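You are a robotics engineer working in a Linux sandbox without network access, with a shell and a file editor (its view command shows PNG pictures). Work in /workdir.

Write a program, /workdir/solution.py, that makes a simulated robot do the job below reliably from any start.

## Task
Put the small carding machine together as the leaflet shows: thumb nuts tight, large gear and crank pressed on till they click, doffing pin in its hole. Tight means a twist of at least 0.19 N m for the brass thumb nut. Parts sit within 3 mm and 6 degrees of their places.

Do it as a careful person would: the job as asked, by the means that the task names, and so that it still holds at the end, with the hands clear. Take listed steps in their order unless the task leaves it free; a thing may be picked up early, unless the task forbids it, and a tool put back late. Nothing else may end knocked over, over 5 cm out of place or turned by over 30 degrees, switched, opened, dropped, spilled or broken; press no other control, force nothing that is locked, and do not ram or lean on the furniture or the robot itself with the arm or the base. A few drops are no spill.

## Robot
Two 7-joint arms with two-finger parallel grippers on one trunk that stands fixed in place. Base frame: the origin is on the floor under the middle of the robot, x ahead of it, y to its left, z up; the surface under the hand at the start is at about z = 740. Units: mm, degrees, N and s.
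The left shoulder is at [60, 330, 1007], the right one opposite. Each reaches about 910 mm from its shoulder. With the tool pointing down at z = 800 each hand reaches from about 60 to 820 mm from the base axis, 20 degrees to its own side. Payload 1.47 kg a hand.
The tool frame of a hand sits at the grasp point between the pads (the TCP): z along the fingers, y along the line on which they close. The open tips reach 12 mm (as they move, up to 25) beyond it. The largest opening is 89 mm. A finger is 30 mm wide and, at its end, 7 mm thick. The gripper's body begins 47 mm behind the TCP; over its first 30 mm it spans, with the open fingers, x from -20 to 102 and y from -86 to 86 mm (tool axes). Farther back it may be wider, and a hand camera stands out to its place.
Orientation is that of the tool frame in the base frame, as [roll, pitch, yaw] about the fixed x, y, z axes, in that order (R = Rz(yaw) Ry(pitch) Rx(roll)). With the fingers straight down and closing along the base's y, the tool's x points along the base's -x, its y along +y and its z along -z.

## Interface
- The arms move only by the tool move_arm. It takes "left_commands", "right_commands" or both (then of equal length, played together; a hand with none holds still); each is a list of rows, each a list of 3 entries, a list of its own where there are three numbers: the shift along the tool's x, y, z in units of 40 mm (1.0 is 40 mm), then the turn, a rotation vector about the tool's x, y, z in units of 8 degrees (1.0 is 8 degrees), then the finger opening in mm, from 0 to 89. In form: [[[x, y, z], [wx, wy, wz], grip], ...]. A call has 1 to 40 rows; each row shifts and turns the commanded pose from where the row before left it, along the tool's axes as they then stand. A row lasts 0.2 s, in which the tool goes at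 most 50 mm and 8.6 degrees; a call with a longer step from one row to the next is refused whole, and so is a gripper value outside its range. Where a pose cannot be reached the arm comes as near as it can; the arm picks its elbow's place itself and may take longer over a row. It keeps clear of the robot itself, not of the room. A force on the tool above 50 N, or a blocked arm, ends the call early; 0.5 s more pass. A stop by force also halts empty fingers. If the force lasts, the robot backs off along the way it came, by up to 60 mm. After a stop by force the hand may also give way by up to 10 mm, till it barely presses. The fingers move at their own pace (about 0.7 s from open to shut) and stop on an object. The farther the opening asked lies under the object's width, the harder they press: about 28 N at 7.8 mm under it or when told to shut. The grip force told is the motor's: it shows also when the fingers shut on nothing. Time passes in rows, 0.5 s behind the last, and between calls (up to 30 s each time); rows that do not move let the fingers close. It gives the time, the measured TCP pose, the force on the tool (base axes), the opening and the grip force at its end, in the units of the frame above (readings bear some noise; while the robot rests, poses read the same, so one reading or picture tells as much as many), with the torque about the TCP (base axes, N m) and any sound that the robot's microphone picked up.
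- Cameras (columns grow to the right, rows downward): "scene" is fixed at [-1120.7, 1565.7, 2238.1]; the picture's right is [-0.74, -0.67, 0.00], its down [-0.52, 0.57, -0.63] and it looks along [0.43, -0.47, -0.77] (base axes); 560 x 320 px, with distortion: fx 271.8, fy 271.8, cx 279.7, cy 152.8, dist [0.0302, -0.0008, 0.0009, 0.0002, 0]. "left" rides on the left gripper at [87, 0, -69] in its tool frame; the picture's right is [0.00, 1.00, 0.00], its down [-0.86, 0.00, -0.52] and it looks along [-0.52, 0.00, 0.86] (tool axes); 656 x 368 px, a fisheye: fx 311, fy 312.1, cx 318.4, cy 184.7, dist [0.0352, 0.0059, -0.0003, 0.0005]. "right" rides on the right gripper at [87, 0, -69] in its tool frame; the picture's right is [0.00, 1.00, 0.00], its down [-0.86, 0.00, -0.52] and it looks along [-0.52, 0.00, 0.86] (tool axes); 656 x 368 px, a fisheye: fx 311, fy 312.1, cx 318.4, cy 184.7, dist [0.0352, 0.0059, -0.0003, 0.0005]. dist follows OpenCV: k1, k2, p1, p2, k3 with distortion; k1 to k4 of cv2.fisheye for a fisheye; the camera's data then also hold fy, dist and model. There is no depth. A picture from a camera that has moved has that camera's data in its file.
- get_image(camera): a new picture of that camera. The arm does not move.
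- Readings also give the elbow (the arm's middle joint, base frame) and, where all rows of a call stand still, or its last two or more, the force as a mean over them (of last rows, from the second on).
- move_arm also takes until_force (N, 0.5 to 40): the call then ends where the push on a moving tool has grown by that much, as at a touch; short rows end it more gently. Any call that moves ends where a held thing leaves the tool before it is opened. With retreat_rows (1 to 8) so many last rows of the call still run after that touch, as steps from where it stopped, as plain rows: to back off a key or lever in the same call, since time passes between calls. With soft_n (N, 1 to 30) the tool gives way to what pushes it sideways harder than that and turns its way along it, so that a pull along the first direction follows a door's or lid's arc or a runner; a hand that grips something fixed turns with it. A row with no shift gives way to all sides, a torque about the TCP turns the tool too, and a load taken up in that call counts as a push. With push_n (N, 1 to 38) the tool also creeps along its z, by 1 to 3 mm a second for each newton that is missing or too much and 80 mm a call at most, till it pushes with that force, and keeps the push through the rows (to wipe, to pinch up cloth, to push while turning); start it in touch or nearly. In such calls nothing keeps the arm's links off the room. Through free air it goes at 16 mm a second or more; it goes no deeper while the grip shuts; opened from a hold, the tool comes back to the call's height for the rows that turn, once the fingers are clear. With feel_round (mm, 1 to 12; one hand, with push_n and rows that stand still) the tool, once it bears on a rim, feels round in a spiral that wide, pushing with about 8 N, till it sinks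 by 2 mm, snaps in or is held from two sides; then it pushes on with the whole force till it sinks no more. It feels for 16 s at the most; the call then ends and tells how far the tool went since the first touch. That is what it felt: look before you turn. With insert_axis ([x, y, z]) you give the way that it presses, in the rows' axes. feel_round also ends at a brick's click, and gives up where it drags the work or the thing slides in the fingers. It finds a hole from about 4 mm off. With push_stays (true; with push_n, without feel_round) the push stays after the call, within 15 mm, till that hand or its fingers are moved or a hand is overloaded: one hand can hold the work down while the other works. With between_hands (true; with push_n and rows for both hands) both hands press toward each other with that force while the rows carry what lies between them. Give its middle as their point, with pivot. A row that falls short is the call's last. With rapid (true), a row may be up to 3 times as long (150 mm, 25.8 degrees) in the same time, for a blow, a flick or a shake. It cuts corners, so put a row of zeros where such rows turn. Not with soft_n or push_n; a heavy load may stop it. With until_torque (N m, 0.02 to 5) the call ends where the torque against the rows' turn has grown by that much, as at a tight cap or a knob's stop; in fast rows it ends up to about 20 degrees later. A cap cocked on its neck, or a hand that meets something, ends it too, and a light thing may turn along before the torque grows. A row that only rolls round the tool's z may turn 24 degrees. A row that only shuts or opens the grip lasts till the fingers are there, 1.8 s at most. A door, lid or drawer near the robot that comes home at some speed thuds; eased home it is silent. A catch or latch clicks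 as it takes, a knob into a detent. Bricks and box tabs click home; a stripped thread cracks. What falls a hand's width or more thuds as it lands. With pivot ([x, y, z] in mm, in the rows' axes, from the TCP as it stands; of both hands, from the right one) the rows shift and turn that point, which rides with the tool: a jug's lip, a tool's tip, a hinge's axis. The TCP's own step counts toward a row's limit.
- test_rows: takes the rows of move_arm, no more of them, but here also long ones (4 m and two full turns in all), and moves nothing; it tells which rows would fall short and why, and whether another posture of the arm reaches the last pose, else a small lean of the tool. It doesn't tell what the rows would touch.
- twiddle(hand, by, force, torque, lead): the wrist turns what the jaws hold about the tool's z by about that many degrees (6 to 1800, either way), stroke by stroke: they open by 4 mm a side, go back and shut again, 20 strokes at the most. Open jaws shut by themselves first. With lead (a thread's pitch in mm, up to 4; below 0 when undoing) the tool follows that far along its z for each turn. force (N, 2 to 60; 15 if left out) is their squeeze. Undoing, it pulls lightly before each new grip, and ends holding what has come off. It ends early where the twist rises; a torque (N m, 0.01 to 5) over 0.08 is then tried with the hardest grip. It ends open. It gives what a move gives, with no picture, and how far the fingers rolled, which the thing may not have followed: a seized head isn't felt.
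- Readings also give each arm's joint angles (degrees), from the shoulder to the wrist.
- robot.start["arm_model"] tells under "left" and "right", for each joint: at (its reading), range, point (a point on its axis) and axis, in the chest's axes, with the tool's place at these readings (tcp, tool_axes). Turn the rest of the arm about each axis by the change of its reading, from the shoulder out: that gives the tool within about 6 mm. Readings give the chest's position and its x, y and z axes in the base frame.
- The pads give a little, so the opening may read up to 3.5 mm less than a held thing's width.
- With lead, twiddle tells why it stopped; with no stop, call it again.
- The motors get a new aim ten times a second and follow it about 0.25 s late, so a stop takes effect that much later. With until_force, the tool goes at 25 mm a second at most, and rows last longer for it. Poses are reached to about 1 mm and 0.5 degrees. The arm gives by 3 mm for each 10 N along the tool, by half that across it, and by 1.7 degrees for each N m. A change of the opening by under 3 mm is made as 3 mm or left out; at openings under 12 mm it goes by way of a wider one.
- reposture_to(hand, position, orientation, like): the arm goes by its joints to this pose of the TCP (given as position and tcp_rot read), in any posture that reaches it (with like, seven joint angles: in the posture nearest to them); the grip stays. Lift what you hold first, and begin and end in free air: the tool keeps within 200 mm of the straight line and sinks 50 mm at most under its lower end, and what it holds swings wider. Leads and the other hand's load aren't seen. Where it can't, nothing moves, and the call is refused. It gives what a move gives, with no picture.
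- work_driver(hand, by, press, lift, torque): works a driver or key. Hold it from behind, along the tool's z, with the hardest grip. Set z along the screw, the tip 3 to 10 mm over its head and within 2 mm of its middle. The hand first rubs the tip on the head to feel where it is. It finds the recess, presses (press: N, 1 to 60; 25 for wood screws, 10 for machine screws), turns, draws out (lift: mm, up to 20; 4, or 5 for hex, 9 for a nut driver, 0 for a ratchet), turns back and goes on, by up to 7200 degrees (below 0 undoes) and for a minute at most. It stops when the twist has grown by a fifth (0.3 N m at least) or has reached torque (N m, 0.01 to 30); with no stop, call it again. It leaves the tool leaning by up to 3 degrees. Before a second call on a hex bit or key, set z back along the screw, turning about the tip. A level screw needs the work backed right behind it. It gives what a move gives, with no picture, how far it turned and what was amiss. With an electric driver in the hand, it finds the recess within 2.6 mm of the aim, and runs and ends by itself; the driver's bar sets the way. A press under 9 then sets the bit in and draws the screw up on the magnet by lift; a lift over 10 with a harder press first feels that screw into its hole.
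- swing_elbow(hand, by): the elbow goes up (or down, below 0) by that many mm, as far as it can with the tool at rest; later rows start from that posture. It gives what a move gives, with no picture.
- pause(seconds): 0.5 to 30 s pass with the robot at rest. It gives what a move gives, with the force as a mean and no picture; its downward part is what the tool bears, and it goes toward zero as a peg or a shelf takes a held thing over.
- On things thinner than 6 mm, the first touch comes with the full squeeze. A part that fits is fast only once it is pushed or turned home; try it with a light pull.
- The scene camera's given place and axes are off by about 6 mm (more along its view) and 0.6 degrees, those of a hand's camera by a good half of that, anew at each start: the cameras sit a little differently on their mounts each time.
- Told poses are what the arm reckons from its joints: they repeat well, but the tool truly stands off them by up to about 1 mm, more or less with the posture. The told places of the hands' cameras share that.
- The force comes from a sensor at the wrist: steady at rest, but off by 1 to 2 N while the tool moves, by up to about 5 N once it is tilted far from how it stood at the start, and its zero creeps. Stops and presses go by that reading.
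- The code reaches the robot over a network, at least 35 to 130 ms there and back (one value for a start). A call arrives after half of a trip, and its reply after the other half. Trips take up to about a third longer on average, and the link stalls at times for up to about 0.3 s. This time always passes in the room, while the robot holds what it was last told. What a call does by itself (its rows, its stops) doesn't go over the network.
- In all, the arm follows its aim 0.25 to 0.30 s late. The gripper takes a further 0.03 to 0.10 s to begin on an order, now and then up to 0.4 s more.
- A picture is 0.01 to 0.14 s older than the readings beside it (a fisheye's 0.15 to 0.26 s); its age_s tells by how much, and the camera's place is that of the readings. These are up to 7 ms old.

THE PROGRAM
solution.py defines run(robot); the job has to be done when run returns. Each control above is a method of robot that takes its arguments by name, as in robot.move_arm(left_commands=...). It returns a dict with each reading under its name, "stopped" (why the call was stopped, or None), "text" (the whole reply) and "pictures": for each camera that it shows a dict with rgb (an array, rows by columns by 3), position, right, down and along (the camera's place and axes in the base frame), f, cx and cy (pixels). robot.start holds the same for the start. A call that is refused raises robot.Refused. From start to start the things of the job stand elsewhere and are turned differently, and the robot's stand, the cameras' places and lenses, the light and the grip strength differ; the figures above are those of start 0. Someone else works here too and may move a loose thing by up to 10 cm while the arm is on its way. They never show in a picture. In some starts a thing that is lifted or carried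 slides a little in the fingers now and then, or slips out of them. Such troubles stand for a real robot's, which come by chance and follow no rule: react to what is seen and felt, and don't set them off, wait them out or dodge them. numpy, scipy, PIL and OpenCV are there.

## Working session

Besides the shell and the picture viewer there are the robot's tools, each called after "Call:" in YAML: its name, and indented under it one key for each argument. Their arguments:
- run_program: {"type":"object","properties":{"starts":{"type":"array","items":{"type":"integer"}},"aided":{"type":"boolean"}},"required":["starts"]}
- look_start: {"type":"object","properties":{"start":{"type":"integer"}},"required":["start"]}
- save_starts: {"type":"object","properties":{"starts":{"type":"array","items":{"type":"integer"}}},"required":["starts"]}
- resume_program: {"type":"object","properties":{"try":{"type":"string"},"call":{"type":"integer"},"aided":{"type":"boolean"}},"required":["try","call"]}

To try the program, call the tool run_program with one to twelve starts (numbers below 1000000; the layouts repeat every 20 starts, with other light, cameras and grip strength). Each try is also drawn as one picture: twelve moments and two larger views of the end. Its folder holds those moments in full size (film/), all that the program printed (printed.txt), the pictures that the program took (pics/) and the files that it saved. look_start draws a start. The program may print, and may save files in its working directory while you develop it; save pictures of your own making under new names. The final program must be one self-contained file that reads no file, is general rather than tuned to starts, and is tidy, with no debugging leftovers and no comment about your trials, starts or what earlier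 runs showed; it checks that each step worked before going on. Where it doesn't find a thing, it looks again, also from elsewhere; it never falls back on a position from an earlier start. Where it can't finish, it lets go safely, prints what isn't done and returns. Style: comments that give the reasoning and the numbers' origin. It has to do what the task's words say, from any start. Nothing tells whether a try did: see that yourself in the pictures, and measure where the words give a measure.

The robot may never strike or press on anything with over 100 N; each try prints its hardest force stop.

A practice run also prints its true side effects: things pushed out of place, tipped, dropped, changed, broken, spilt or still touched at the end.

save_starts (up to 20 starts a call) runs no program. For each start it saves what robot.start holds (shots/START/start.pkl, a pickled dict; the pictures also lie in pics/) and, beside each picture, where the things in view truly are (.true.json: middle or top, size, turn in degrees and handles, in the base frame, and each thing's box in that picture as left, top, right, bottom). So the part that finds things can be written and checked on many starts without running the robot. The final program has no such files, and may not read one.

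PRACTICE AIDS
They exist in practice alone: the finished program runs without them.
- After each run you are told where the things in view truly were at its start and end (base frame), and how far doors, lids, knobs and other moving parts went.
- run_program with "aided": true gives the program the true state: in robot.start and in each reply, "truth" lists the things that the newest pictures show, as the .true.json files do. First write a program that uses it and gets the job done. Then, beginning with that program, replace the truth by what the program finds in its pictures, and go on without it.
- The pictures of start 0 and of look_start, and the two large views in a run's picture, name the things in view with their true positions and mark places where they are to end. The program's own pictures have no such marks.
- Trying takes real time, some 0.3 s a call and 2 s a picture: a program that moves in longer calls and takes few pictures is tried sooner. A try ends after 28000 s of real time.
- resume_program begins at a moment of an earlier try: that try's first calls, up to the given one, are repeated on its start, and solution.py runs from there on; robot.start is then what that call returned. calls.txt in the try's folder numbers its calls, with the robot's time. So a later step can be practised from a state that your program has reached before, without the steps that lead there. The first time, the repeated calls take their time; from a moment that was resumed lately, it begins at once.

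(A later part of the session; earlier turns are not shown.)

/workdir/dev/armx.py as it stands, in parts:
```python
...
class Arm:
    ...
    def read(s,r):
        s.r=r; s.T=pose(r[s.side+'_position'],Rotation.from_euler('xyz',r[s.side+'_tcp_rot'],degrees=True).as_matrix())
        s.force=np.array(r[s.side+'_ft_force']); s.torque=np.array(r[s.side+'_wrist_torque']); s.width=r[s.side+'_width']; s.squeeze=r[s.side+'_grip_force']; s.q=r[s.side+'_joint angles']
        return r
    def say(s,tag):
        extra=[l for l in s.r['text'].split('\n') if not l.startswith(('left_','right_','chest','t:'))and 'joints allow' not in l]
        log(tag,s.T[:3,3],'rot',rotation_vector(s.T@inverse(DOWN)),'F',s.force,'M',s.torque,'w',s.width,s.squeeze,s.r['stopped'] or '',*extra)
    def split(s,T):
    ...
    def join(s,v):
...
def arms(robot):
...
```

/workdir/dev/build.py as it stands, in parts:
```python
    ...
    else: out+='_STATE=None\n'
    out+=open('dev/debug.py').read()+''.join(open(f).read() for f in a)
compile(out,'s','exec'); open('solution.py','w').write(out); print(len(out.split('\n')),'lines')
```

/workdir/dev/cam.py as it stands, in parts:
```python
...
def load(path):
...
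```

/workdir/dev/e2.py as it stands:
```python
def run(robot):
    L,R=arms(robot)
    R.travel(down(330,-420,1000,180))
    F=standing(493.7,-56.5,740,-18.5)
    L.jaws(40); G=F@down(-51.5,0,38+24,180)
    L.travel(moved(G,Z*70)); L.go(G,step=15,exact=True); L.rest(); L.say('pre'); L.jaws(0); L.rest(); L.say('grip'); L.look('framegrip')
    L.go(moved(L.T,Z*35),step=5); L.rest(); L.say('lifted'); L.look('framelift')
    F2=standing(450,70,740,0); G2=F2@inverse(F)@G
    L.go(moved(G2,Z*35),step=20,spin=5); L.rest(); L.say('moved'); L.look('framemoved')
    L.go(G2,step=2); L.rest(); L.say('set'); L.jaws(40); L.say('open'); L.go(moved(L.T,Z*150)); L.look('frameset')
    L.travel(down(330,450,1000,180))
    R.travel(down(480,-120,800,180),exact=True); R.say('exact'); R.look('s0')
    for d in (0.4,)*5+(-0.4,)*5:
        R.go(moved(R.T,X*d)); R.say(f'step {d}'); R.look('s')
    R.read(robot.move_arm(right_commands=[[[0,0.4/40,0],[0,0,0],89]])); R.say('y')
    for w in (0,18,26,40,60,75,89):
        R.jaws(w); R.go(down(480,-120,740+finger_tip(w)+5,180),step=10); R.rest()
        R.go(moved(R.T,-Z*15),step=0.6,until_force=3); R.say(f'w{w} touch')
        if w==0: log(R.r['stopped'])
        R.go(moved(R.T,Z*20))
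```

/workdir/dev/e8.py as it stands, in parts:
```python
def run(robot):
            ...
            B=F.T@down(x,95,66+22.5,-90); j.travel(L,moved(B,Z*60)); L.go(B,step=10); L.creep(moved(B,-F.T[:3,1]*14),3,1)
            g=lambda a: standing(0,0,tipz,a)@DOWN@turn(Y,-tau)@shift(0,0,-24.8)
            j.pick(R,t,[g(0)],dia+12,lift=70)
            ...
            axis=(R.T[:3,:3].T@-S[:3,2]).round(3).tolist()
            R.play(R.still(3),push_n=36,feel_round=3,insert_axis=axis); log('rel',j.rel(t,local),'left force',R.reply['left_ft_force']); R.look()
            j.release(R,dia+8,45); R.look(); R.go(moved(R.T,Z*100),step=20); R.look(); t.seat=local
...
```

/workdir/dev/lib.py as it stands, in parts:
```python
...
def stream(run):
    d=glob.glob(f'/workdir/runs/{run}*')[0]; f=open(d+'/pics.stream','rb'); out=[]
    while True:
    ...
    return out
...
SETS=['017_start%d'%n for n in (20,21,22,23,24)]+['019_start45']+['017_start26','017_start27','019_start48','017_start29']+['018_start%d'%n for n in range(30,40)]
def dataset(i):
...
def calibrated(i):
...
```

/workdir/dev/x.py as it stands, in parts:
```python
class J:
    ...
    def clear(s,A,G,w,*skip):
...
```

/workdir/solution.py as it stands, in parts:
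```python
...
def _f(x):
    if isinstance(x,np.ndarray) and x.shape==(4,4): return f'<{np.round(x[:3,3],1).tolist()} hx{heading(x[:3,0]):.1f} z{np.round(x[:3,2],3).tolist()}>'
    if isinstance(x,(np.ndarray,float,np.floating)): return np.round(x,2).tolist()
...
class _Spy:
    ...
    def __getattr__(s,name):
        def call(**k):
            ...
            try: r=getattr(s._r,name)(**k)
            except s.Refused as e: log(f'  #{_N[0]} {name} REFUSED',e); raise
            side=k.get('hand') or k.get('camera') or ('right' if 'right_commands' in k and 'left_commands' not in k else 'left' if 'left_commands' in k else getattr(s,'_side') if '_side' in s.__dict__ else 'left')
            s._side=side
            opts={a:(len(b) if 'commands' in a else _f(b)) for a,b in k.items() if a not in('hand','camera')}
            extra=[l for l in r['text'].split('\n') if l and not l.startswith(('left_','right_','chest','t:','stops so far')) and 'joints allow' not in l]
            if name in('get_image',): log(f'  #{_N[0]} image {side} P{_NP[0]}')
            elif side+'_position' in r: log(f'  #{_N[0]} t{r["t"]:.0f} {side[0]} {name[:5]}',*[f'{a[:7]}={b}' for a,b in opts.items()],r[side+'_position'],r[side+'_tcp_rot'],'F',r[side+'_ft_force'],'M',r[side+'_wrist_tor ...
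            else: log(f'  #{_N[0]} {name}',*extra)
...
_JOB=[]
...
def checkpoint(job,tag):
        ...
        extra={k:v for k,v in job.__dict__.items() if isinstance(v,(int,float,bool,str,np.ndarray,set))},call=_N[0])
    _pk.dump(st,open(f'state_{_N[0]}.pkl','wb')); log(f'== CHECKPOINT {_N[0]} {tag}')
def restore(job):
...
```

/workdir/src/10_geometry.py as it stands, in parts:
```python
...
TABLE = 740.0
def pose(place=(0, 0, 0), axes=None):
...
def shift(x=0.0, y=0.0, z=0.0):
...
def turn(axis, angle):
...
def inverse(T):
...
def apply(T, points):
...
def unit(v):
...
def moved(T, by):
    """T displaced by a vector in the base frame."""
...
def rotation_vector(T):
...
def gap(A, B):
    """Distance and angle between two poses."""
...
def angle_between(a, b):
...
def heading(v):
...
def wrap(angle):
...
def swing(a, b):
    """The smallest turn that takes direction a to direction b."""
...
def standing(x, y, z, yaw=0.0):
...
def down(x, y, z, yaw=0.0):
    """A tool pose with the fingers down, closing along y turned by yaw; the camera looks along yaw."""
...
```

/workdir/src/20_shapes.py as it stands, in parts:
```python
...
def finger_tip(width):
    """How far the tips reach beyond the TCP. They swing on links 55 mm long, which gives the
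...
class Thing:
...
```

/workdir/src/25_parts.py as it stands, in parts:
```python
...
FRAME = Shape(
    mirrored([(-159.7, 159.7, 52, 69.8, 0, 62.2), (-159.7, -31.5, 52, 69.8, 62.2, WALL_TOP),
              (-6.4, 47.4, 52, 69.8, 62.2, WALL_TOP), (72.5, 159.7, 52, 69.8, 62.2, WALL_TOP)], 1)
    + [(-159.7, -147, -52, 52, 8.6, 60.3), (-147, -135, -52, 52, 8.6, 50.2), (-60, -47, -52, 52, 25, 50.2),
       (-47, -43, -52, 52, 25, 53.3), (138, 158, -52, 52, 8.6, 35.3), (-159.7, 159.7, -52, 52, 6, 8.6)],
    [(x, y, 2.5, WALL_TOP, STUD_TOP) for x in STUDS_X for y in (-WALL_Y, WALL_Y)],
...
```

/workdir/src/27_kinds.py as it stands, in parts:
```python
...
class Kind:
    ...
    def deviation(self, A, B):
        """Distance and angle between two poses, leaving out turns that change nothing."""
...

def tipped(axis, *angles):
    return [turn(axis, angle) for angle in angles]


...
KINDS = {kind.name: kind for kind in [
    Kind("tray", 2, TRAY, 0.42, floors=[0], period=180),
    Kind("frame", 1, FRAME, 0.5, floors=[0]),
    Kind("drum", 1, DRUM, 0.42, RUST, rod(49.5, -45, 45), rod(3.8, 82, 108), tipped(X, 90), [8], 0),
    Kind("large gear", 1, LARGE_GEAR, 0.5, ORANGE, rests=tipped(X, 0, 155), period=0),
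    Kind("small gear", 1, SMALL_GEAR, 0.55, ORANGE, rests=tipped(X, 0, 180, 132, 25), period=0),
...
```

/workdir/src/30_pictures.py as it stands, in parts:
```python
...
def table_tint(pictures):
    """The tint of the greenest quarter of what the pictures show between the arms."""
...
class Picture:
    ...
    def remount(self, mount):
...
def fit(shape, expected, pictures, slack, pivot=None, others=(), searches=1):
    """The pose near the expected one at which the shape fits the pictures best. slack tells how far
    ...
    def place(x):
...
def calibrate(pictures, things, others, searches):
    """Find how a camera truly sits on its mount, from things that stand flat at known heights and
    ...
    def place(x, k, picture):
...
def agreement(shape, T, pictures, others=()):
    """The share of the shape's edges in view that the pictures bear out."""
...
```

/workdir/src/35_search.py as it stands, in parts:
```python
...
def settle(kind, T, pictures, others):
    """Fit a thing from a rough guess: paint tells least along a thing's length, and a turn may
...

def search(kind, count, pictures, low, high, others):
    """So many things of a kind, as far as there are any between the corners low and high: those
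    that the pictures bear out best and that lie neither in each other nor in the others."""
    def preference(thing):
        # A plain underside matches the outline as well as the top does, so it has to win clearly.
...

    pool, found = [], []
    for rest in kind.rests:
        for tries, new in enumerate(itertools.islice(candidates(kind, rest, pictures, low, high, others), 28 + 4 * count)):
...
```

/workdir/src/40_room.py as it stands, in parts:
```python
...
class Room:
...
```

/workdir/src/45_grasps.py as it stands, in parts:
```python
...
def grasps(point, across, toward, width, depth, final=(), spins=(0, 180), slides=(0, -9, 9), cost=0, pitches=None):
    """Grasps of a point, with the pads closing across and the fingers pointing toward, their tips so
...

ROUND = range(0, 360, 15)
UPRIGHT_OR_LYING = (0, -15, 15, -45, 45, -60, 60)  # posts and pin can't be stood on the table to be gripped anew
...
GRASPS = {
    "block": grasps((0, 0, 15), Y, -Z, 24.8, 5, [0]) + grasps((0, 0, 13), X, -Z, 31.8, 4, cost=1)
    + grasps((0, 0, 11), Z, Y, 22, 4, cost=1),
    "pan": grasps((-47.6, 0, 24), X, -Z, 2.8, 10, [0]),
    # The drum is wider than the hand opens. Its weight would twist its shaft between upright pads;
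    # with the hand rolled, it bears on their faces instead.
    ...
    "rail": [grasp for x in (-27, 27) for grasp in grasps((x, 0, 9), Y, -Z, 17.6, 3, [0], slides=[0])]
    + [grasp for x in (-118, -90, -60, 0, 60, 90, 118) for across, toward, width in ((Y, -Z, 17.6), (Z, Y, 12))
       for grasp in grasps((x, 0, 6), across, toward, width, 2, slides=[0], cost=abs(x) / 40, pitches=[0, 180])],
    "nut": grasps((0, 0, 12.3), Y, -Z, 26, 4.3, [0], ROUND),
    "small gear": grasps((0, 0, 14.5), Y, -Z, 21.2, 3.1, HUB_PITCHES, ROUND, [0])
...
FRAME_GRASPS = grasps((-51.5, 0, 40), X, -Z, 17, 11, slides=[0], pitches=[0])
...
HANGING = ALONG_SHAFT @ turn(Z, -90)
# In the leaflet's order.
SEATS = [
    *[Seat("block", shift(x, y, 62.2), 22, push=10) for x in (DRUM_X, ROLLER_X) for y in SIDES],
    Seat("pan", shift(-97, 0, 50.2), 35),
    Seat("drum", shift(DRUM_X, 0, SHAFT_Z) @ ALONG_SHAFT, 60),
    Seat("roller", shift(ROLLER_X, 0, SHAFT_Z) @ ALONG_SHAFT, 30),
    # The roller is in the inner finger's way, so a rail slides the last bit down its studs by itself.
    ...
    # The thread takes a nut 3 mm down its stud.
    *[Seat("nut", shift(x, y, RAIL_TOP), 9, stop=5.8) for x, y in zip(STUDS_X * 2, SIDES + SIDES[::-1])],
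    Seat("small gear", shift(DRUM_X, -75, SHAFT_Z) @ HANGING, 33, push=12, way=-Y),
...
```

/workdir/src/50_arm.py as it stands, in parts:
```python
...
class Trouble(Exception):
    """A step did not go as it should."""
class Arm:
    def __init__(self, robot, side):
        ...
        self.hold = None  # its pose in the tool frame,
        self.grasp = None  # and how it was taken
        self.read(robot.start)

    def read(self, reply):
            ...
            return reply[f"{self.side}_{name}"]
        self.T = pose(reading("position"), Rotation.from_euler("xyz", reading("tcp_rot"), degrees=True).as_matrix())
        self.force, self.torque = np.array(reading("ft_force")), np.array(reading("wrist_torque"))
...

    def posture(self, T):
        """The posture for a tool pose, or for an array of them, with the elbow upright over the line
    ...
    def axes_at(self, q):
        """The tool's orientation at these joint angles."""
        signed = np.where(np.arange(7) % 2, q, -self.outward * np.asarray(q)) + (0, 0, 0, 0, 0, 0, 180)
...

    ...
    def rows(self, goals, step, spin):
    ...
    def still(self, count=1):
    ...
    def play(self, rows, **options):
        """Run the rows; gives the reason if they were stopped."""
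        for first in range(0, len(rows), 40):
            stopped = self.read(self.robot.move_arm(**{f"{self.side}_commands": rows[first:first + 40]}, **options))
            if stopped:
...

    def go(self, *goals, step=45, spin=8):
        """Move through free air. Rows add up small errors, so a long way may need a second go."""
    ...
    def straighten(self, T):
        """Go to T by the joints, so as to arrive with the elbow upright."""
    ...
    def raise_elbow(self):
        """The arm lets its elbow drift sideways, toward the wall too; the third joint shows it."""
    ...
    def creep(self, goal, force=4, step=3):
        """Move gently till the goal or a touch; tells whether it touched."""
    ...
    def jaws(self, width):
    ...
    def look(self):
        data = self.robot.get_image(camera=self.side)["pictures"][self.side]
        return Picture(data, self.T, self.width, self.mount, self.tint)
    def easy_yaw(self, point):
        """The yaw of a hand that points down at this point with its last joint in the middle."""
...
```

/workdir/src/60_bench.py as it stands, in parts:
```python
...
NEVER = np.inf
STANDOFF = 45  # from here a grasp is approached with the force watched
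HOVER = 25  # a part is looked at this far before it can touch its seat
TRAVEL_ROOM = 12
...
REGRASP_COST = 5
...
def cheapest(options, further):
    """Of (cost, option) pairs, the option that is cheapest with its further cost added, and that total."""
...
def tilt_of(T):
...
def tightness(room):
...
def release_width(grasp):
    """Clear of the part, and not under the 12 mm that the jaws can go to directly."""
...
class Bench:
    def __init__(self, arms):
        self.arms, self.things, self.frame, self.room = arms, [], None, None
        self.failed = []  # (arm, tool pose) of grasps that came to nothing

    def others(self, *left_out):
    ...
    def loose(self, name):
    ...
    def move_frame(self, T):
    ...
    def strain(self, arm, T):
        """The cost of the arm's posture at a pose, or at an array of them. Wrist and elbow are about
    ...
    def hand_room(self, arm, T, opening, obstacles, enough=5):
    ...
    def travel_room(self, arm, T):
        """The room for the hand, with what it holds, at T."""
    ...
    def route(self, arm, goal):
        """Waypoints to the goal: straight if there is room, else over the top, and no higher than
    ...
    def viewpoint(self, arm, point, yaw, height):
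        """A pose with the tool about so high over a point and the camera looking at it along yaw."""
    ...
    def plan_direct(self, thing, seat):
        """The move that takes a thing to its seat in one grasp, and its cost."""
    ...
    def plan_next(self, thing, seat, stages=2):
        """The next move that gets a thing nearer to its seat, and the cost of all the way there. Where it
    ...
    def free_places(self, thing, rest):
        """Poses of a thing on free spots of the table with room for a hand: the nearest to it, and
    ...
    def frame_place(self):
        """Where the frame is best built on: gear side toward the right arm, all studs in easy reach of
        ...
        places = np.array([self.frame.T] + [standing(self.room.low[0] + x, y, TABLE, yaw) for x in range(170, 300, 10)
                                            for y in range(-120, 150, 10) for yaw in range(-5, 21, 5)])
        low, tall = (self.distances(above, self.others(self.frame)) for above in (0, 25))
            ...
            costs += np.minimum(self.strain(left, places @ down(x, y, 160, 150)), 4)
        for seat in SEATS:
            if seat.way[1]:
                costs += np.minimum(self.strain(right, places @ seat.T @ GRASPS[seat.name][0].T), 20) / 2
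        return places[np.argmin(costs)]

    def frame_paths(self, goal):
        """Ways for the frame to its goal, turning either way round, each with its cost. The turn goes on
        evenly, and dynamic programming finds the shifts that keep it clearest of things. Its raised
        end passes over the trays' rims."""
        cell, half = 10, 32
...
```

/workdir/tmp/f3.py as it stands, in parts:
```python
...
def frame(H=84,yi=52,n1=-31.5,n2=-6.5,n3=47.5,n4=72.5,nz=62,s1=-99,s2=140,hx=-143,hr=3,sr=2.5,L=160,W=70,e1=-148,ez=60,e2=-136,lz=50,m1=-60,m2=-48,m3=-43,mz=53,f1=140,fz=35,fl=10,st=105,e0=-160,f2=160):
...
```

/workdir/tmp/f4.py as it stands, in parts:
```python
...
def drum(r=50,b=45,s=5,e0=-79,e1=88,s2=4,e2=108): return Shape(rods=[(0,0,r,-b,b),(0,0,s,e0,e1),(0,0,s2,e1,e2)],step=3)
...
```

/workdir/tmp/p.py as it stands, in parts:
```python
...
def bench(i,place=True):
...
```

```bash
cd /workdir; cat > tmp/q.py <<'E'
exec(open('tmp/p.py').read().split("if __name__")[0])
b=bench(11)
for t in b.loose('rail'):
    print(t.T[:3,3],t.T[2,:3],len(b.free_places(t,t.kind.rests[0])))
    for g in GRASPS['rail']:
        T=t.T@g.T
        if g.final: print([round(float(b.hand_room(b.arms[0],T@shift(0,0,-k),g.width+6,b.others(t))),1) for k in (0,20,45)],b.strain(b.arms[0],T),b.strain(b.arms[0],T@shift(0,0,-45)),b.arms[0].posture(T).wrist,b.room.high)
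E
python3 tmp/q.py
```

```text
[502.34 495.8  752.38] [-0.06  0.4   0.92] 18
[-1.5, -9.6, -19.7] 0.0 0.0 [ 474.46  554.37 1030.19] [1095.  680.]
[-1.5, -9.6, -19.7] 1.2886436151342686 1.3582262189833116 [ 474.46  554.37 1030.19] [1095.  680.]
[-8.7, -16.8, -26.8] 0.0 0.0 [ 425.65  557.74 1028.41] [1095.  680.]
[-8.7, -16.8, -26.8] 1.0554990283674357 1.1356858557564693 [ 425.65  557.74 1028.41] [1095.  680.]
[511.49 424.12 753.9 ] [-0.    0.01  1.  ] 16
[5.0, 5.0, 5.0] inf inf [ 410.23  406.05 1031.81] [1095.  680.]
[5.0, 5.0, 5.0] 0.0 0.0 [ 410.23  406.05 1031.81] [1095.  680.]
[5.0, 5.0, 5.0] inf inf [ 463.94  407.63 1031.77] [1095.  680.]
[5.0, 5.0, 5.0] 0.0 0.0 [ 463.94  407.63 1031.77] [1095.  680.]
```

```bash
cd /workdir; python3 - <<'E'
def sub(f,a,b):
    s=open(f).read(); assert s.count(a)==1,(f,a,s.count(a)); open(f,'w').write(s.replace(a,b))
g='src/45_grasps.py'
sub(g,'''    + [grasp for x in (-118, -90, -60, 0, 60, 90, 118) for across, toward, width in ((Y, -Z, 17.6), (Z, Y, 12))
       for grasp in grasps((x, 0, 6), across, toward, width, 2, slides=[0], cost=abs(x) / 40, pitches=[0, 180])],
''','''    + [grasp for x in (-90, -60, 0, 60, 90) for roll in (0, -20, 20, 90) for grasp in across_the_rail(x, roll)],
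''')
sub(g,'''ROUND = range''','''def across_the_rail(at, roll):
    R = turn(X, roll)
    return grasps((at, 0, 6), apply(R, Y), apply(R, -Z), np.abs(apply(R, Y)) @ (0, 17.6, 12), 3, slides=[0],
                  cost=abs(at) / 40 + (roll % 90 > 0), pitches=[0, 180])


ROUND = range''')
b='src/60_bench.py'
sub(b,'''        for seat in SEATS:
            if seat.way[1]:
                costs += np.minimum(self.strain(right, places @ seat.T @ GRASPS[seat.name][0].T), 20) / 2
''','''        for seat in SEATS:
            if seat.way[1]:
                costs += np.minimum(self.strain(right, places @ seat.T @ GRASPS[seat.name][0].T), 20) / 4
            elif seat.name == "drum":
                holds = np.array([grasp.T for grasp in GRASPS["drum"]])
                picks = np.array([grasp.cost for grasp in GRASPS["drum"]]) + sum(
                    self.strain(right, drum.T @ holds) for drum in self.loose("drum"))
                costs += np.minimum((picks + self.strain(right, (places @ seat.T)[:, None] @ holds)).min(1), 20)
''')
sub(b,"for yaw in range(-5, 21, 5)])","for yaw in range(-5, 16, 5)])")
s='src/35_search.py'
sub(s,'''def search(kind, count, pictures, low, high, others):
    """So many things of a kind, as far as there are any between the corners low and high: those
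    that the pictures bear out best and that lie neither in each other nor in the others."""
''','''def search(kind, count, pictures, low, high, others, known=()):
    """So many things of a kind, as far as there are any between the corners low and high: those
    that the pictures bear out best and that lie neither in each other nor in the others. The known
    ones compete too."""
''')
sub(s,"    pool, found = [], []\n","    pool, found = list(known), list(known)\n")
E
cat > src/65_looking.py <<'E'
# ----------------------------------------------------------------------------
# Looking: the survey, and closer looks at single things.
# ----------------------------------------------------------------------------

# Views of the left hand, as (x, y, yaw); the right one's are their mirror images. They look from all
# sides, which a camera's calibration needs. Those of a tray are from its middle.
OVERVIEW, OVERVIEW_Z = [(380, 250, 45), (480, 130, 90), (620, 240, 180), (480, 330, 270), (380, 300, 315)], 1130
TRAY_VIEWS = [(-30, 40, 270), (50, 0, 180), (-30, -70, 90), (-70, -20, 40)]
WIDE_HEIGHT, CLOSE_HEIGHT = 210, 70  # of the tool over what is looked at: all of the frame, or one part
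TABLE_CORNERS = np.array([(150, -900), (1000, 900)])
GEAR_TRAY = {"drum", "roller", "small gear", "large gear", "crank"}  # packed in the right tray
LIKELY = 0.75  # the share of a kind's sure worth from which a thing is taken to be there


class Inspector(Bench):
    def visit(self, arm, goal):
        arm.go(*self.route(arm, goal))
        arm.raise_elbow()

    def park(self, arm):
        """High up over its own side, where the other arm can pass below."""
        spot = down(300, 380 * arm.outward, 1250, 180)
        if gap(arm.T, spot)[0] > 10:
            self.visit(arm, spot)

    def engage(self, arm):
        self.park(self.arms[self.arms[0] is arm])

    def view(self, arm, point, yaw, height):
        self.visit(arm, self.viewpoint(arm, point, yaw, height))
        return arm.look()

    def views(self, arm, point, height, turns):
        """Pictures of a point, with the hand turned by so much from its easiest yaw; the nearest first."""
        easy = arm.easy_yaw(point)
        order = -1 if wrap(heading(-arm.T[:3, 0]) - easy) > 0 else 1
        return [self.view(arm, point, easy + angle, height) for angle in turns[::order]]

    def overview(self, arm):
        pictures = []
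        for x, y, yaw in OVERVIEW:
            arm.go(down(x, y * arm.outward, OVERVIEW_Z, yaw * arm.outward))
            pictures.append(arm.look())
        arm.go(down(360, 330 * arm.outward, OVERVIEW_Z, 180))
        arm.tint = table_tint(pictures)
        for picture in pictures:
            picture.tint = arm.tint
        return pictures

    def survey(self):
        """Find the trays, the frame and the room, calibrate the cameras on them, and find the parts."""
        for arm in self.arms:
            arm.straighten(down(400, 300 * arm.outward, OVERVIEW_Z, 180))
        shots = {arm: self.overview(arm) for arm in self.arms}
        overview = sum(shots.values(), [])
        trays = sorted(search(KINDS["tray"], 2, overview, *TABLE_CORNERS, []), key=lambda tray: -tray.T[1, 3])
        if len(trays) < 2:
            raise Trouble("the trays were not found")
        for arm, tray in zip(self.arms, trays):
            arm.mount = calibrate(shots[arm], [tray], [], 1)
        frames = search(KINDS["frame"], 1, overview, *TABLE_CORNERS, trays)
        if not frames:
            raise Trouble("the frame was not found")
        self.frame, self.trays, self.things = frames[0], trays, frames + trays
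        self.room = Room(overview, self.things)
        for arm, tray in zip(self.arms, trays):
            self.engage(arm)
            shots[arm] += [self.view(arm, self.frame.T[:3, 3], 270 * arm.outward, 270)] + self.tray_views(arm, tray)
            for searches in 1, 0:
                arm.mount = calibrate(shots[arm], [tray, self.frame], self.things, searches)
        self.find_parts(shots)

    def tray_views(self, arm, tray):
        return [self.view(arm, tray.T[:3, 3] + (x, y * arm.outward, 0), yaw * arm.outward, WIDE_HEIGHT)
                for x, y, yaw in TRAY_VIEWS]

    def find_parts(self, shots):
        """Find all loose parts anew in each arm's pictures: round the tray they were packed in, else anywhere."""
        self.things = [thing for thing in self.things if thing.seat is not None or thing in (self.frame, *self.trays)]
        for everywhere in False, True:
            for name, kind in KINDS.items():
                count = kind.count - sum(thing.kind is kind for thing in self.things)
                if count:
                    side = name in GEAR_TRAY
                    pictures, middle = shots[self.arms[side]], self.trays[side].T[:2, 3]
                    where = (sum(shots.values(), []), self.room.low, self.room.high) if everywhere else (
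                        pictures, middle - 260, middle + 260)
                    self.things += [thing for thing in search(kind, count, *where, self.things)
                                    if thing.worth > LIKELY * kind.sure]

    def survey_again(self):
        shots = {}
        for arm, tray in zip(self.arms, self.trays):
            self.engage(arm)
            self.visit(arm, down(400, 300 * arm.outward, OVERVIEW_Z, 180))
            shots[arm] = (self.overview(arm) + self.views(arm, self.frame.T[:3, 3], WIDE_HEIGHT, (-85, 85))
                          + self.tray_views(arm, tray))
        self.fit_frame(self.arms[1], shots[self.arms[1]])
        self.find_parts(shots)

    def fit_frame(self, arm, pictures):
        """Fit the frame where it was, or else search it round there; tells whether it was found."""
        kind, middle = self.frame.kind, self.frame.T[:2, 3]
        for searching in False, True:
            if searching:
                for found in search(kind, 1, pictures, middle - 150, middle + 150, self.trays):
                    self.move_frame(found.T)
            for _ in range(2):
                self.move_frame(settle(kind, self.frame.T, pictures, self.others(self.frame)))
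            self.frame.worth = worth(kind, self.frame.T, pictures, self.others(self.frame))
            if self.frame.worth > kind.sure:
                self.frame_known_to = arm
                return True
        return False

    def sight_frame(self, arm):
        """The arms' told poses differ by up to 2 mm, so each finds the frame for itself. Opposite
        views cancel what error is left in the camera's place."""
        if self.frame_known_to is not arm:
            self.engage(arm)
            pictures = self.views(arm, self.frame.T[:3, 3], WIDE_HEIGHT, (-85, 85))
            if not self.fit_frame(arm, pictures) and not self.fit_frame(
                    arm, pictures + self.views(arm, self.frame.T[:3, 3], 330, (-110, 0, 110))):
                raise Trouble("the frame was not found")

    def refit(self, thing, pictures, around=0):
        """Fit a loose thing where it was; if that is in doubt, search it so far round there. Tells
        whether it was found."""
        kind, others, middle = thing.kind, self.others(thing), thing.middle[:2]
        T = settle(kind, thing.T, pictures, others)
        best = Thing(kind.shape, T, kind, worth(kind, T, pictures, others))
        if around and (best.worth < kind.sure or angle_between(T[2, :3], kind.rests[0][2, :3]) > 60):
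            best, = search(kind, 1, pictures, middle - around, middle + around, others, [best])
        if best.worth < LIKELY * kind.sure:
            return False
        thing.T, thing.worth = kind.levelled(best.T), best.worth
        return True

    def examine(self, arm, thing):
        """Close pictures that show a thing where it is now known to lie; none if it is gone."""
        for _ in range(2):
            middle = thing.middle
            pictures = self.views(arm, middle, CLOSE_HEIGHT + thing.top - middle[2] + 0.3 * thing.shape.radius, (-35, 35))
            if self.refit(thing, pictures, 30):
                return pictures
            if not self.refit(thing, self.views(arm, middle * (1, 1, 0) + TABLE * Z, WIDE_HEIGHT, (-100, 0, 100)), 170):
                break
        return None
E
cat > src/70_job.py <<'E'
# ----------------------------------------------------------------------------
# The job.
# ----------------------------------------------------------------------------

ATTEMPTS = 8  # for each step, counting the moves that only lay a part anew
FRAME_TILT = 7
SEATED = 2.0  # mm short of its seat at which a part counts as home; the task allows 3
TIGHT = 0.25  # N m: a third over what the task asks, and within what the fingers' friction gives
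# Offsets along the frame's x and y and about z at which a part that meets an edge is tried again.
HOPS = [(0, 0, 0)] + [(r * np.cos(a), r * np.sin(a), 0) for r, n in ((1.1, 6), (2.1, 10))
                      for a in np.arange(n) * 2 * np.pi / n]


class Assembler(Inspector):
    def close_on(self, arm, thing, grasp):
        """From the standoff, go gently to a grasp and close the fingers on the thing."""
        T = thing.T @ grasp.T
        self.failed.append((arm, T))
        arm.go(T @ shift(0, 0, -22), step=12)
        if arm.creep(T, 5, 4) and gap(arm.T, T)[0] > 2:
            raise Trouble(f"the fingers met something on their way to the {thing.kind.name}")
        # The pads centre the thing between them; along them, it stays where it lay.
        x, _, z = (inverse(arm.T) @ T)[:3, 3]
        arm.jaws(0)
        if not -3.5 < arm.width - grasp.width < 3 or arm.width < 1:
            raise Trouble(f"the fingers did not close on the {thing.kind.name}")
        self.failed.pop()
        arm.held, arm.grasp, arm.hold, arm.origin = thing, grasp, shift(x, 0, z) @ inverse(grasp.T), thing.T

    def let_go(self, arm):
        arm.held = None
        arm.jaws(release_width(arm.grasp))
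        arm.go(arm.T @ shift(0, 0, -STANDOFF), step=12)

    def turn_frame(self):
        """Bring the frame to where it is built on. It weighs more than a hand may carry, so it is raised
        by its middle bar and wheeled like a barrow, with the drum's end on the table."""
        goal = self.frame_place()
        if np.less(gap(goal, self.frame.T), (15, 6)).all():
            return True
        barrow = shift(160) @ turn(Y, FRAME_TILT) @ shift(-160)
        options = []
        for path, cost in self.frame_paths(goal):
            for arm, grasp in itertools.product(self.arms, FRAME_GRASPS):
                tools = np.array([F @ barrow @ grasp.T for F in path])
                # A jump in the last joint's angle would be a pass through its stop.
                if cost < 100 and np.abs(np.diff(arm.posture(tools).joints[:, 6])).max(initial=0) < 90:
                    options.append((cost + len(path) / 30 + self.strain(arm, tools).max(), (arm, grasp, path, tools)))
        best, _ = cheapest(options, lambda option: 0)
        if best is None:
            raise Trouble("no way was found to turn the frame")
        arm, grasp, path, tools = best
        if self.frame_known_to is not arm:
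            self.sight_frame(arm)
            if gap(path[0], self.frame.T)[0] > 5:
                return False
        arm.grip = grasp.width + 20
        self.visit(arm, self.frame.T @ grasp.T @ shift(0, 0, -80))
        self.check_frame(arm.look())
        self.frame_known_to = None
        self.close_on(arm, self.frame, grasp)
        arm.go(tools[0], step=4, spin=1)
        if arm.play(arm.rows(tools[1:], 12, 5), until_force=15):
            raise Trouble("the frame caught on something")
        self.lower_frame(arm)
        self.sight_frame(self.arms[0])
        return np.less(gap(goal, self.frame.T), (20, 8)).all()

    def lower_frame(self, arm):
        flat = standing(*self.frame.T[:2, 3], TABLE, heading(self.frame.T[:3, 0]))
        arm.creep(moved(flat, -3 * Z) @ inverse(arm.hold), 11, 3)
        self.let_go(arm)
        self.move_frame(flat)

    def check_frame(self, picture):
        if agreement(FRAME, self.frame.T, [picture], self.others(self.frame)) < 0.25:
            self.frame_known_to = None
            raise Trouble("the frame is not where it was")

    def choose(self, seat):
        """The loose part that is easiest to bring to this seat, and the arm for it."""
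        if not self.loose(seat.name):
            self.survey_again()
        if not self.loose(seat.name):
            raise Trouble(f"no {seat.name} was found")
        plans = {thing: self.plan_direct(thing, seat) for thing in self.loose(seat.name)}
        thing = min(plans, key=lambda thing: plans[thing][1] - 5 * thing.worth)
        move, cost = plans[thing]
        return thing, move.arm if cost < REGRASP_COST + 3 else self.arms[int(thing.middle[1] < 0)]

    def fetch(self, seat):
        """Pick up a part for this seat; gives the move that it is held for."""
        thing, arm = self.choose(seat)
        for _ in range(3):
            self.sight_frame(arm)
            pictures = self.examine(arm, thing)
            if not pictures:
                self.things.remove(thing)
                raise Trouble(f"the {seat.name} is gone")
            move, _ = self.plan_next(thing, seat)
            if move is None:
                raise Trouble(f"no way was found to grip the {seat.name}")
            if move.arm is arm:
                break
            arm = move.arm
        else:
            self.sight_frame(arm)
            pictures = []
        before = thing.T
        arm.grip = move.opening
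        self.visit(arm, thing.T @ move.grasp.T @ shift(0, 0, -STANDOFF))
        picture = arm.look()
        if (not self.refit(thing, pictures + [picture]) or thing.kind.deviation(thing.T, before)[0] > 4
                or worth(thing.kind, thing.T, [picture], self.others(thing)) < 0.5 * thing.kind.sure):
            raise Trouble(f"the {seat.name} is not where it was")
        self.close_on(arm, thing, move.grasp)
        arm.go(moved(arm.T, 35 * Z), step=8)
        return move

    def check_hold(self, arm):
        """Look how the part sits in the fingers; gives the picture. It can slide along the pads and turn
        about the closing line, but such a fit has to be clearly better than one near the expected pose."""
        thing, picture = arm.held, arm.look()
        pivot = arm.T @ shift(0, 0, finger_tip(arm.width) - 5)
        fits = [fit(thing.shape, thing.T, [picture], np.array(slack), pivot, searches=searches)
                for slack, searches in (((0.6, 0.2, 0.4, 0.2, 0.5, 0.2), 0), ((3, 0.3, 3, 0.5, 5, 0.5), 1))]
        near, far = (agreement(thing.shape, T, [picture]) for T in fits)
        if max(near, far) < 0.2:
            raise Trouble(f"the {thing.kind.name} has shifted in the fingers")
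        thing.T = fits[int(far > near + 0.06)]
        arm.hold = inverse(arm.T) @ thing.T
        picture.blinds.append(Thing(thing.shape, thing.T))
        return picture

    def lay_down(self, arm, goal):
        self.visit(arm, moved(goal, 35 * Z) @ inverse(arm.hold))
        arm.creep(moved(goal, -3 * Z) @ inverse(arm.hold), 3)
        self.let_go(arm)

    def brace(self, seat):
        """Set the left fingers against the far wall, in line with the push."""
        left = self.arms[0]
        left.grip = 50
        options = [self.frame.T @ down(seat.T[0, 3], 99, 88.5, yaw) for yaw in (90, -90)]
        T, _ = cheapest([(self.strain(left, T), T) for T in options],
                        lambda T: tightness(self.hand_room(left, T, left.grip, self.things)))
        if T is None:
            raise Trouble("there is no room to hold the frame")
        self.visit(left, T)
        if not left.creep(moved(T, -20 * self.frame.T[:3, 1]), 3, 1.5):
            raise Trouble("the frame is not where it was")

    def insert(self, seat, move):
        """Bring the held part to its seat, as far as it is to be brought in the fingers."""
        arm = move.arm
        local, lead = inverse(self.frame.T) @ move.goal, seat.lead - seat.stop
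        way = self.frame.T[:3, :3] @ seat.way

        def tool(out, x=0, y=0, yaw=0):
            return moved(self.frame.T @ shift(x, y) @ local @ turn(Z, yaw), way * out) @ inverse(arm.hold)

        def short():
            return (arm.T - tool(0))[:3, 3] @ way

        self.visit(arm, tool(lead + HOVER))
        for _ in range(2):
            self.check_frame(self.check_hold(arm))
            if self.strain(arm, tool(0)) == NEVER or self.hand_room(
                    arm, tool(0), release_width(arm.grasp), self.others(arm.held)) < -1:
                raise Trouble(f"the {seat.name} has shifted in the fingers")
            arm.go(tool(lead + 6), step=6)
            arm.creep(tool(-1.5), 4, 2)
            if seat.push and (short() > SEATED or seat.name in CLICKING):
                arm.play(arm.still(3), push_n=seat.push, feel_round=3, insert_axis=(-way @ arm.T[:3, :3]).tolist())
            for hop in HOPS[1:] if not seat.push else ():
                if short() > SEATED:
                    arm.go(tool(short() + 3, *hop), step=1.5)
                    arm.creep(tool(-1.5, *hop), 4, 2)
            if short() <= SEATED:
                return
            arm.go(moved(arm.T, way * (lead + HOVER - short())), step=6)
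        raise Trouble(f"the {seat.name} did not go in")

    def tighten(self, arm):
        """The thread's pitch is 1 mm, and a nut takes some six turns."""
        arm.held = None
        for _ in range(6):
            stopped = arm.read(arm.robot.twiddle(hand=arm.side, by=1800, lead=1.0, torque=TIGHT))
            arm.grip = arm.width
            if stopped:
                break
        arm.go(arm.T @ shift(0, 0, -STANDOFF), step=12)
        if "torque asked" not in (stopped or ""):
            raise Trouble(f"the nut did not get tight: {stopped}")

    def press_home(self, arm, thing):
        """The pads' friction may not carry the whole push, so press on the hub's end with the shut fingers."""
        axis, face = thing.T[:3, 2], apply(thing.T, (0, 0, 27.7 if thing.kind.name == "large gear" else 15.8))
        arm.jaws(0)
        edge = apply(arm.T, (15 * np.sign(-axis @ arm.T[:3, 0]), 0, finger_tip(0)))
        T = moved(arm.T, face - edge)
        arm.go(moved(T, 10 * axis), step=6)
        arm.creep(moved(T, -8 * axis), 4, 2)
        arm.play(arm.still(8), push_n=38)
        snapped = "snap" in arm.reply["text"]
        arm.go(moved(arm.T, 45 * axis), step=12)
        return snapped

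    def confirm(self, arm, thing, seat, expected):
        """Look whether the part sits in its seat; if not, it is a loose thing again."""
        kind = thing.kind
        thing.T = expected
        pictures = self.views(arm, thing.middle, CLOSE_HEIGHT + 0.5 * kind.shape.radius + 20, (-35, 35))
        others = self.others(thing)
        near = fit(kind.shape, expected, pictures, np.array([0.7, 0.7, 0.5, 0.5, 0.5, 0.5]), others=others, searches=0)
        far = settle(kind, expected, pictures, others)
        worths = [worth(kind, T, pictures, others) for T in (near, far)]
        if worths[1] > worths[0] + 0.08 and np.greater(kind.deviation(far, expected), (3, 6)).any() or max(worths) < 0.15:
            thing.T = far
            raise Trouble(f"the {seat.name} does not sit right")
        thing.seat = inverse(self.frame.T) @ expected

    def build(self, seat):
        """One try at a step; tells whether it is done."""
        move = self.fetch(seat)
        arm, thing = move.arm, move.arm.held
        if not move.final:
            self.lay_down(arm, move.goal)
            return False
        local = pose(-seat.way * seat.stop) @ inverse(self.frame.T) @ move.goal
        if seat.way[1]:
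            self.brace(seat)
        self.insert(seat, move)
        snapped = "snap" in arm.reply["text"]
        if seat.name == "nut":
            self.tighten(arm)
        else:
            self.let_go(arm)
        if seat.way[1]:
            thing.T = self.frame.T @ local
            if seat.name in CLICKING and not snapped and not self.press_home(arm, thing):
                raise Trouble(f"the {seat.name} did not click")
            self.unbrace()
            thing.seat, self.frame_known_to = local, None
            self.sight_frame(arm)
            thing.seat = None
        self.confirm(arm, thing, seat, self.frame.T @ local)
        return True

    def unbrace(self):
        left = self.arms[0]
        left.go(moved(left.T, 14 * self.frame.T[:3, 1]), step=5)
        self.park(left)

    def recover(self):
        """Put back what the hands still hold, and draw them clear."""
        for arm in self.arms:
            if arm.held and arm.width < max(arm.grasp.width - 3.5, 1):
                arm.held = None
            if arm.held is self.frame:
                self.lower_frame(arm)
            elif arm.held:
                arm.creep(moved(arm.T, 10 * Z), 8)
                self.lay_down(arm, arm.origin)
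            elif self.travel_room(arm, arm.T) < TRAVEL_ROOM:
                arm.jaws(max(arm.grip, arm.width + 6))
                arm.creep(arm.T @ shift(0, 0, -STANDOFF), 10, 5)
        self.frame_known_to = None

    def attempt(self, step):
        """Try a step till it is done."""
        trouble = Trouble("it was tried too often")
        for _ in range(ATTEMPTS):
            try:
                if step():
                    return
            except (Trouble, self.arms[0].robot.Refused) as error:
                trouble = error
                print(f"Trying again, as {error}.")
                self.recover()
        raise trouble


def run(robot):
    job = Assembler([Arm(robot, "left"), Arm(robot, "right")])
    steps = [("frame", job.turn_frame)] + [(seat.name, functools.partial(job.build, seat)) for seat in SEATS]
    try:
        job.survey()
        while steps:
            job.attempt(steps[0][1])
            steps.pop(0)
        print("The carding machine is put together.")
    except (Trouble, robot.Refused) as error:
        print(f"Stopped, as {error}. Not done: {', '.join(name for name, _ in steps)}.")
    for arm in job.arms:
        job.park(arm)
E
python3 - <<'E'
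def sub(f,a,b):
    s=open(f).read(); assert s.count(a)==1,(f,a,s.count(a)); open(f,'w').write(s.replace(a,b))
sub('/workdir/src/27_kinds.py','''

def tipped(''','''
    def levelled(self, T):
        """T laid flat, if it is as near to that as a fit can tell."""
        middle = pose(apply(T, self.shape.middle))
        ups = [(R @ S)[2, :3] for R in self.flat_rests for S in self.twins] if self.period else [
            np.sign(T[2, 2]) * Z, unit(T[2, :3] * (1, 1, 0))]
        up = T[:3, :3] @ max(ups, key=lambda up: up @ T[2, :3])
        tilt = angle_between(up, Z)
        if tilt > 5 or np.radians(tilt) * self.shape.radius > 1.5:
            return T
        return middle @ swing(up, Z) @ inverse(middle) @ T


def tipped(''')
sub('/workdir/src/50_arm.py','''        self.grasp = None  # and how it was taken
''','''        self.grasp = None  # how it was taken,
        self.origin = None  # and where from
''')
sub('/workdir/src/60_bench.py','''        self.arms, self.things, self.frame, self.room = arms, [], None, None
''','''        self.arms, self.things, self.trays, self.frame, self.room = arms, [], [], None, None
        self.frame_known_to = None  # the arm that has looked at it since it last moved
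''')
sub('/workdir/src/45_grasps.py',"# In the leaflet's order.\n",'CLICKING = ("large gear", "crank")\n# In the leaflet\'s order.\n')
sub('/workdir/src/45_grasps.py',"9, stop=5.8)","9, stop=5.8, push=5)")
E
cat > dev/debug.py <<'E'
# ---- development only ----
import pickle as _pk, base64 as _b64, time as _time, zlib as _zl, traceback as _tb
_LOG=open('log.txt','w'); _PICS=open('pics.stream','wb'); _N=[globals().get('_N0',0)]; _NP=[0]; _JOB=[]; _T0=_time.time()
def _f(x):
    if isinstance(x,np.ndarray) and x.shape==(4,4): return f'<{np.round(x[:3,3],1).tolist()} hx{heading(x[:3,0]):.1f} z{np.round(x[:3,2],3).tolist()}>'
    if isinstance(x,(np.ndarray,float,np.floating)): return np.round(x,2).tolist()
    if isinstance(x,(list,tuple)) and x and isinstance(x[0],(float,np.floating)): return np.round(x,2).tolist()
    return x
def log(*a): print(' '.join(str(_f(x)) for x in a).replace(', ',','),file=_LOG,flush=True)
class _Spy:
    def __init__(s,robot): s._r=robot; s.start=robot.start; s.Refused=robot.Refused
    def __getattr__(s,name):
        def call(**k):
            _N[0]+=1
            try: r=getattr(s._r,name)(**k)
            except s.Refused as e: log(f'  #{_N[0]} {name} REFUSED',e); raise
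            side=k.get('hand') or k.get('camera') or ('right' if 'right_commands' in k and 'left_commands' not in k else 'left' if 'left_commands' in k else getattr(s,'_side') if '_side' in s.__dict__ else 'left')
            s._side=side
            opts={a:(len(b) if 'commands' in a else _f(b)) for a,b in k.items() if a not in('hand','camera','position','orientation','like','insert_axis')}
            extra=[l for l in r['text'].split('\n') if l and not l.startswith(('left_','right_','chest','t:','stops so far')) and 'joints allow' not in l]
            if name in('get_image',): log(f'  #{_N[0]} image {side} P{_NP[0]}')
            elif side+'_position' in r: log(f'  #{_N[0]} t{r["t"]:.0f} {side[0]} {name[:5]}',*[f'{a[:7]}={b}' for a,b in opts.items()],r[side+'_position'],r[side+'_tcp_rot'],'F',r[side+'_ft_force'],'M',r[side+'_wrist_torque'],'w',r[side+'_width'],r[side+'_grip_force'],'q',[round(q) for q in r[side+'_joint angles']],'ely',round(r[side+'_elbow'][1]),*[e.replace('stopped in row','STOP').replace('the force on the tool changed by as much as was asked; the commanded pose now lies on the row','touch').replace("'s line, as far along as the tool got",'')[:260] for e in extra])
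            else: log(f'  #{_N[0]} {name}',*extra)
            return r
        return call
def _spylook(s):
    data=s.robot.get_image(camera=s.side)['pictures'][s.side]; c=dict(data); c['rgb']=cv2.imencode('.png',data['rgb'])[1]; j=_JOB[0]
    c.update(tcp=(s.T[:3,3],s.T[:3,:3]),hand=s.side,width=s.width,mount=s.mount,tint=s.tint,call=_N[0],things=[(t.kind.name,t.T,t.seat is not None) for t in j.things],held=j.things.index(s.held) if s.held in j.things else None)
    _pk.dump(c,_PICS); _PICS.flush(); p=Picture(data,s.T,s.width,s.mount,s.tint); p.number=_NP[0]; _NP[0]+=1
    return p
Arm.look=_spylook
def checkpoint(job,step):
    st=dict(things=[(t.kind.name,t.T,t.seat,t.worth) for t in job.things],room=job.room.__dict__,known=job.frame_known_to and job.frame_known_to.side,
        arms={a.side:dict(mount=a.mount,grip=a.grip,tint=a.tint) for a in job.arms},step=step,call=_N[0])
    _pk.dump(st,open(f'state_{_N[0]}.pkl','wb')); log(f'== STEP {step} {"frame" if step==0 else "end" if step>len(SEATS) else SEATS[step-1].name} call {_N[0]} real {_time.time()-_T0:.0f} cpu {_time.process_time():.0f}')
def restore(job,st):
    job.things=[]
    for n,T,seat,w in st['things']: t=Thing(KINDS[n].shape,T,KINDS[n],w); t.seat=seat; job.things.append(t)
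    job.frame,job.trays=job.things[0],job.things[1:3]; job.room=Room.__new__(Room); job.room.__dict__.update(st['room'])
    for a in job.arms: a.__dict__.update(st['arms'][a.side])
    job.frame_known_to={a.side:a for a in job.arms}.get(st['known']); return st['step']
def _trace(cls,name,after,before=None):
    f=getattr(cls,name)
    def g(s,*a,**k):
        b=before(s,*a) if before else None; r=f(s,*a,**k); after(s,r,b,*a); return r
    setattr(cls,name,g)
def _d(A,B): return np.r_[A[:3,3]-B[:3,3],rotation_vector(A@inverse(B))].round(1)
_trace(Inspector,'refit',lambda s,r,b,t,P,*a: log('refit',t.kind.name,r,t.T,'by',_d(t.T,b),'w',t.worth,[worth(t.kind,t.T,[p],s.others(t)) for p in P]),lambda s,t,*a:t.T)
_trace(Inspector,'fit_frame',lambda s,r,b,arm,P: log('frame',arm.side,r,s.frame.T,'by',_d(s.frame.T,b),'w',s.frame.worth),lambda s,*a:s.frame.T)
_trace(Inspector,'find_parts',lambda s,r,b,*a: [log('found',t.kind.name,t.T,t.worth) for t in s.things if t.seat is None]+[log('mount',a.mount[:3,3],rotation_vector(a.mount)) for a in s.arms]+[log('room',s.room.low,s.room.high,s.room.foot.min())])
def _hold(s,r,b,arm):
    D=arm.hold@inverse(b); p=[0,0,finger_tip(arm.width)-5]; bl=r.blinds.pop(); ag=[agreement(arm.held.shape,arm.T@h,[r]) for h in (b,arm.hold)]; r.blinds.append(bl)
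    log('hold',arm.held.kind.name,apply(D,p)-p,rotation_vector(D),'agree',ag,'frame',agreement(FRAME,s.frame.T,[r],s.others(s.frame)))
_trace(Assembler,'check_hold',_hold,lambda s,arm:arm.hold)
_trace(Assembler,'fetch',lambda s,r,b,seat: log('fetched',seat.name,r.arm.side,'final',r.final,'tilt',tilt_of(r.arm.T),'goal',r.goal))
_ins=Assembler.insert
def _insert(s,seat,move):
    arm=move.arm; rd=arm.read; last=[None]
    def read(reply):
        r=rd(reply)
        if arm.held:
            d=_d(inverse(s.frame.T)@arm.held.T,inverse(s.frame.T)@move.goal)
            if np.linalg.norm(d[:3])<seat.lead+12: log('     rel',d)
        return r
    arm.read=read
    try: return _ins(s,seat,move)
    finally: del arm.read
Assembler.insert=_insert
_conf=Assembler.confirm
def _confirm(s,arm,t,seat,E):
    global worth
    w=worth
    def spy(k,T,P,o): v=w(k,T,P,o); log('confirm',k.name,_d(inverse(s.frame.T)@T,inverse(s.frame.T)@E),'w',v); return v
    worth=spy
    try: return _conf(s,arm,t,seat,E)
    finally: worth=w
Assembler.confirm=_confirm
_print=print
def print(*a,**k):
    if 'file' in k: return _print(*a,**k)
    log('!!',*a); _print(f'#{_N[0]}',*[str(x)[:150] for x in a])
def run(robot):
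    robot=_Spy(robot); job=Assembler([Arm(robot,'left'),Arm(robot,'right')]); _JOB.append(job)
    steps=[job.turn_frame]+[functools.partial(job.build,seat) for seat in SEATS]; k=0
    try:
        if _STATE: k=restore(job,_pk.loads(_zl.decompress(_b64.b64decode(_STATE))))
        else: job.survey()
        while k<min(len(steps),globals().get('_UNTIL',99)):
            checkpoint(job,k); job.attempt(steps[k]); k+=1
        checkpoint(job,k); print('done',k)
        for a in job.arms: job.park(a)
    except (Trouble,robot.Refused) as e: print('STOPPED at step',k,e)
    except Exception: log(_tb.format_exc()); print('CRASH',_tb.format_exc()[-140:])
E
python3 - <<'E'
s=open('/workdir/dev/build.py').read()
s=s.replace("    out+=open('dev/debug.py')","    if a[:1]==['--until']: out+=f'_UNTIL={a[1]}\\n'; a=a[2:]\n    out+=open('dev/debug.py')")
open('/workdir/dev/build.py','w').write(s)
E
cat > tmp/sv.py <<'E'
exec(open('dev/lib.py').read())
import time
for i in map(int,sys.argv[1:]):
    L,R,tr=dataset(i); th=calibrated(i)[2]; n=5 if SETS[i]>'018' else 4; t0=time.time(); c=pickle.load(open('tmp/cal.pkl','rb'))[i]
    ov=L[:n]+R[:n]; trays=sorted(search(KINDS['tray'],2,ov,*TABLE_CORNERS,[]),key=lambda t:-t.T[1,3])
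    for P,t in zip((L,R),trays): m=calibrate(P[:n],[t],[],1); [p.remount(m) for p in P]
    F=search(KINDS['frame'],1,ov,*TABLE_CORNERS,trays)[0]; out=[np.round(gap(F.T,th[0].T),1),round(F.worth,2)]
    for P,t in zip((L,R),trays):
        for s in (1,0): m=calibrate(P,[t,F],[F]+trays,s)
        D=inverse(c[P[0].side])@m; out+=[D[:3,3].round(1),rotation_vector(D).round(1)]
    print(i,*out,round(time.time()-t0),flush=True)
E
timeout 570 bash dev/par.sh tmp/sv.py
```

```text
0 [1.  0.1] 0.54 [-0.1 -0.4 -0.3] [-0.  0.  0.] [ 0. -0.  0.] [-0. -0. -0.] 3
1 [2.4 0.1] 0.62 [ 0.1  0.  -0.1] [ 0. -0.  0.] [-0.  -0.1 -0.1] [ 0. -0.  0.] 3
2 [0.7 0.2] 0.67 [-0.  -0.1 -0. ] [-0.  0. -0.] [-0. -0.  0.] [-0. -0.  0.] 3
3 [3.5 0.3] 0.54 [-0.   0.6  0. ] [ 0.1  0.1 -0. ] [ 0.  -0.1 -0. ] [-0. -0. -0.] 3
4 [0.4 0.1] 0.71 [ 0.  -0.1 -0.1] [-0. -0.  0.] [ 0.1 -0.1  0.1] [-0. -0.  0.] 4
5 [3.1 0. ] 0.66 [-0.  -0.   0.1] [-0.  0. -0.] [-0. -0.  0.] [-0.  0.  0.] 4
6 [4.2 0.5] 0.58 [0.1 0.  0. ] [ 0. -0.  0.] [-0.1 -0.1 -0. ] [-0. -0.  0.] 4
7 [1.3 0. ] 0.7 [-0.1  0.   0. ] [0. 0. 0.] [-0.  -0.1 -0. ] [-0.  0.  0.] 3
8 [1.2 0.3] 0.66 [ 0.  -0.1  0. ] [-0.  0. -0.] [0.  0.  0.1] [ 0. -0.  0.] 3
9 [1.2 0.3] 0.65 [0. 0. 0.] [-0. -0. -0.] [ 0.2 -0.4 -0.1] [-0.1 -0.  -0. ] 3
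10 [0.3 0.2] 0.65 [-0.1 -0.1  0.1] [-0.  0.  0.] [-0.  0. -0.] [ 0.  0. -0.] 3
11 [1.5 0.1] 0.62 [ 0.1  0.  -0.1] [ 0. -0. -0.] [-0.1 -0.  -0. ] [-0.  0.  0.] 3
12 [0.5 0.1] 0.67 [ 0. -0.  0.] [ 0.  0. -0.] [ 0.  -0.1  0. ] [-0. -0.  0.] 3
13 [1.5 0.2] 0.67 [ 0. -0.  0.] [-0. -0.  0.] [-0.  -0.1 -0. ] [-0.  0. -0.] 4
14 [0.4 0.1] 0.66 [-0.   0.1 -0.1] [ 0.  0. -0.] [-0.1 -0.  -0. ] [-0.  0.  0.] 3
15 [0.6 0.3] 0.71 [ 0.2 -0.2 -0. ] [-0. -0.  0.] [-0.  -0.1 -0.1] [-0. -0.  0.] 3
16 [0.2 0.1] 0.72 [ 0.  -0.1 -0.2] [-0. -0.  0.] [-0.2 -0.2 -0. ] [-0.  0.  0.] 3
17 [2.1 0.4] 0.7 [-0.3 -0.6 -0.4] [-0.1  0.   0. ] [-0.  0.  0.] [ 0.  0. -0.] 3
18 [0.5 0.1] 0.75 [-0.  -0.1  0. ] [-0.  0.  0.] [ 0.  0. -0.] [ 0. -0.  0.] 6
19 [2.  0.3] 0.66 [ 0.1  0.  -0.1] [ 0. -0.  0.] [-0.1 -0.1  0.1] [-0.   0.   0.1] 3
```

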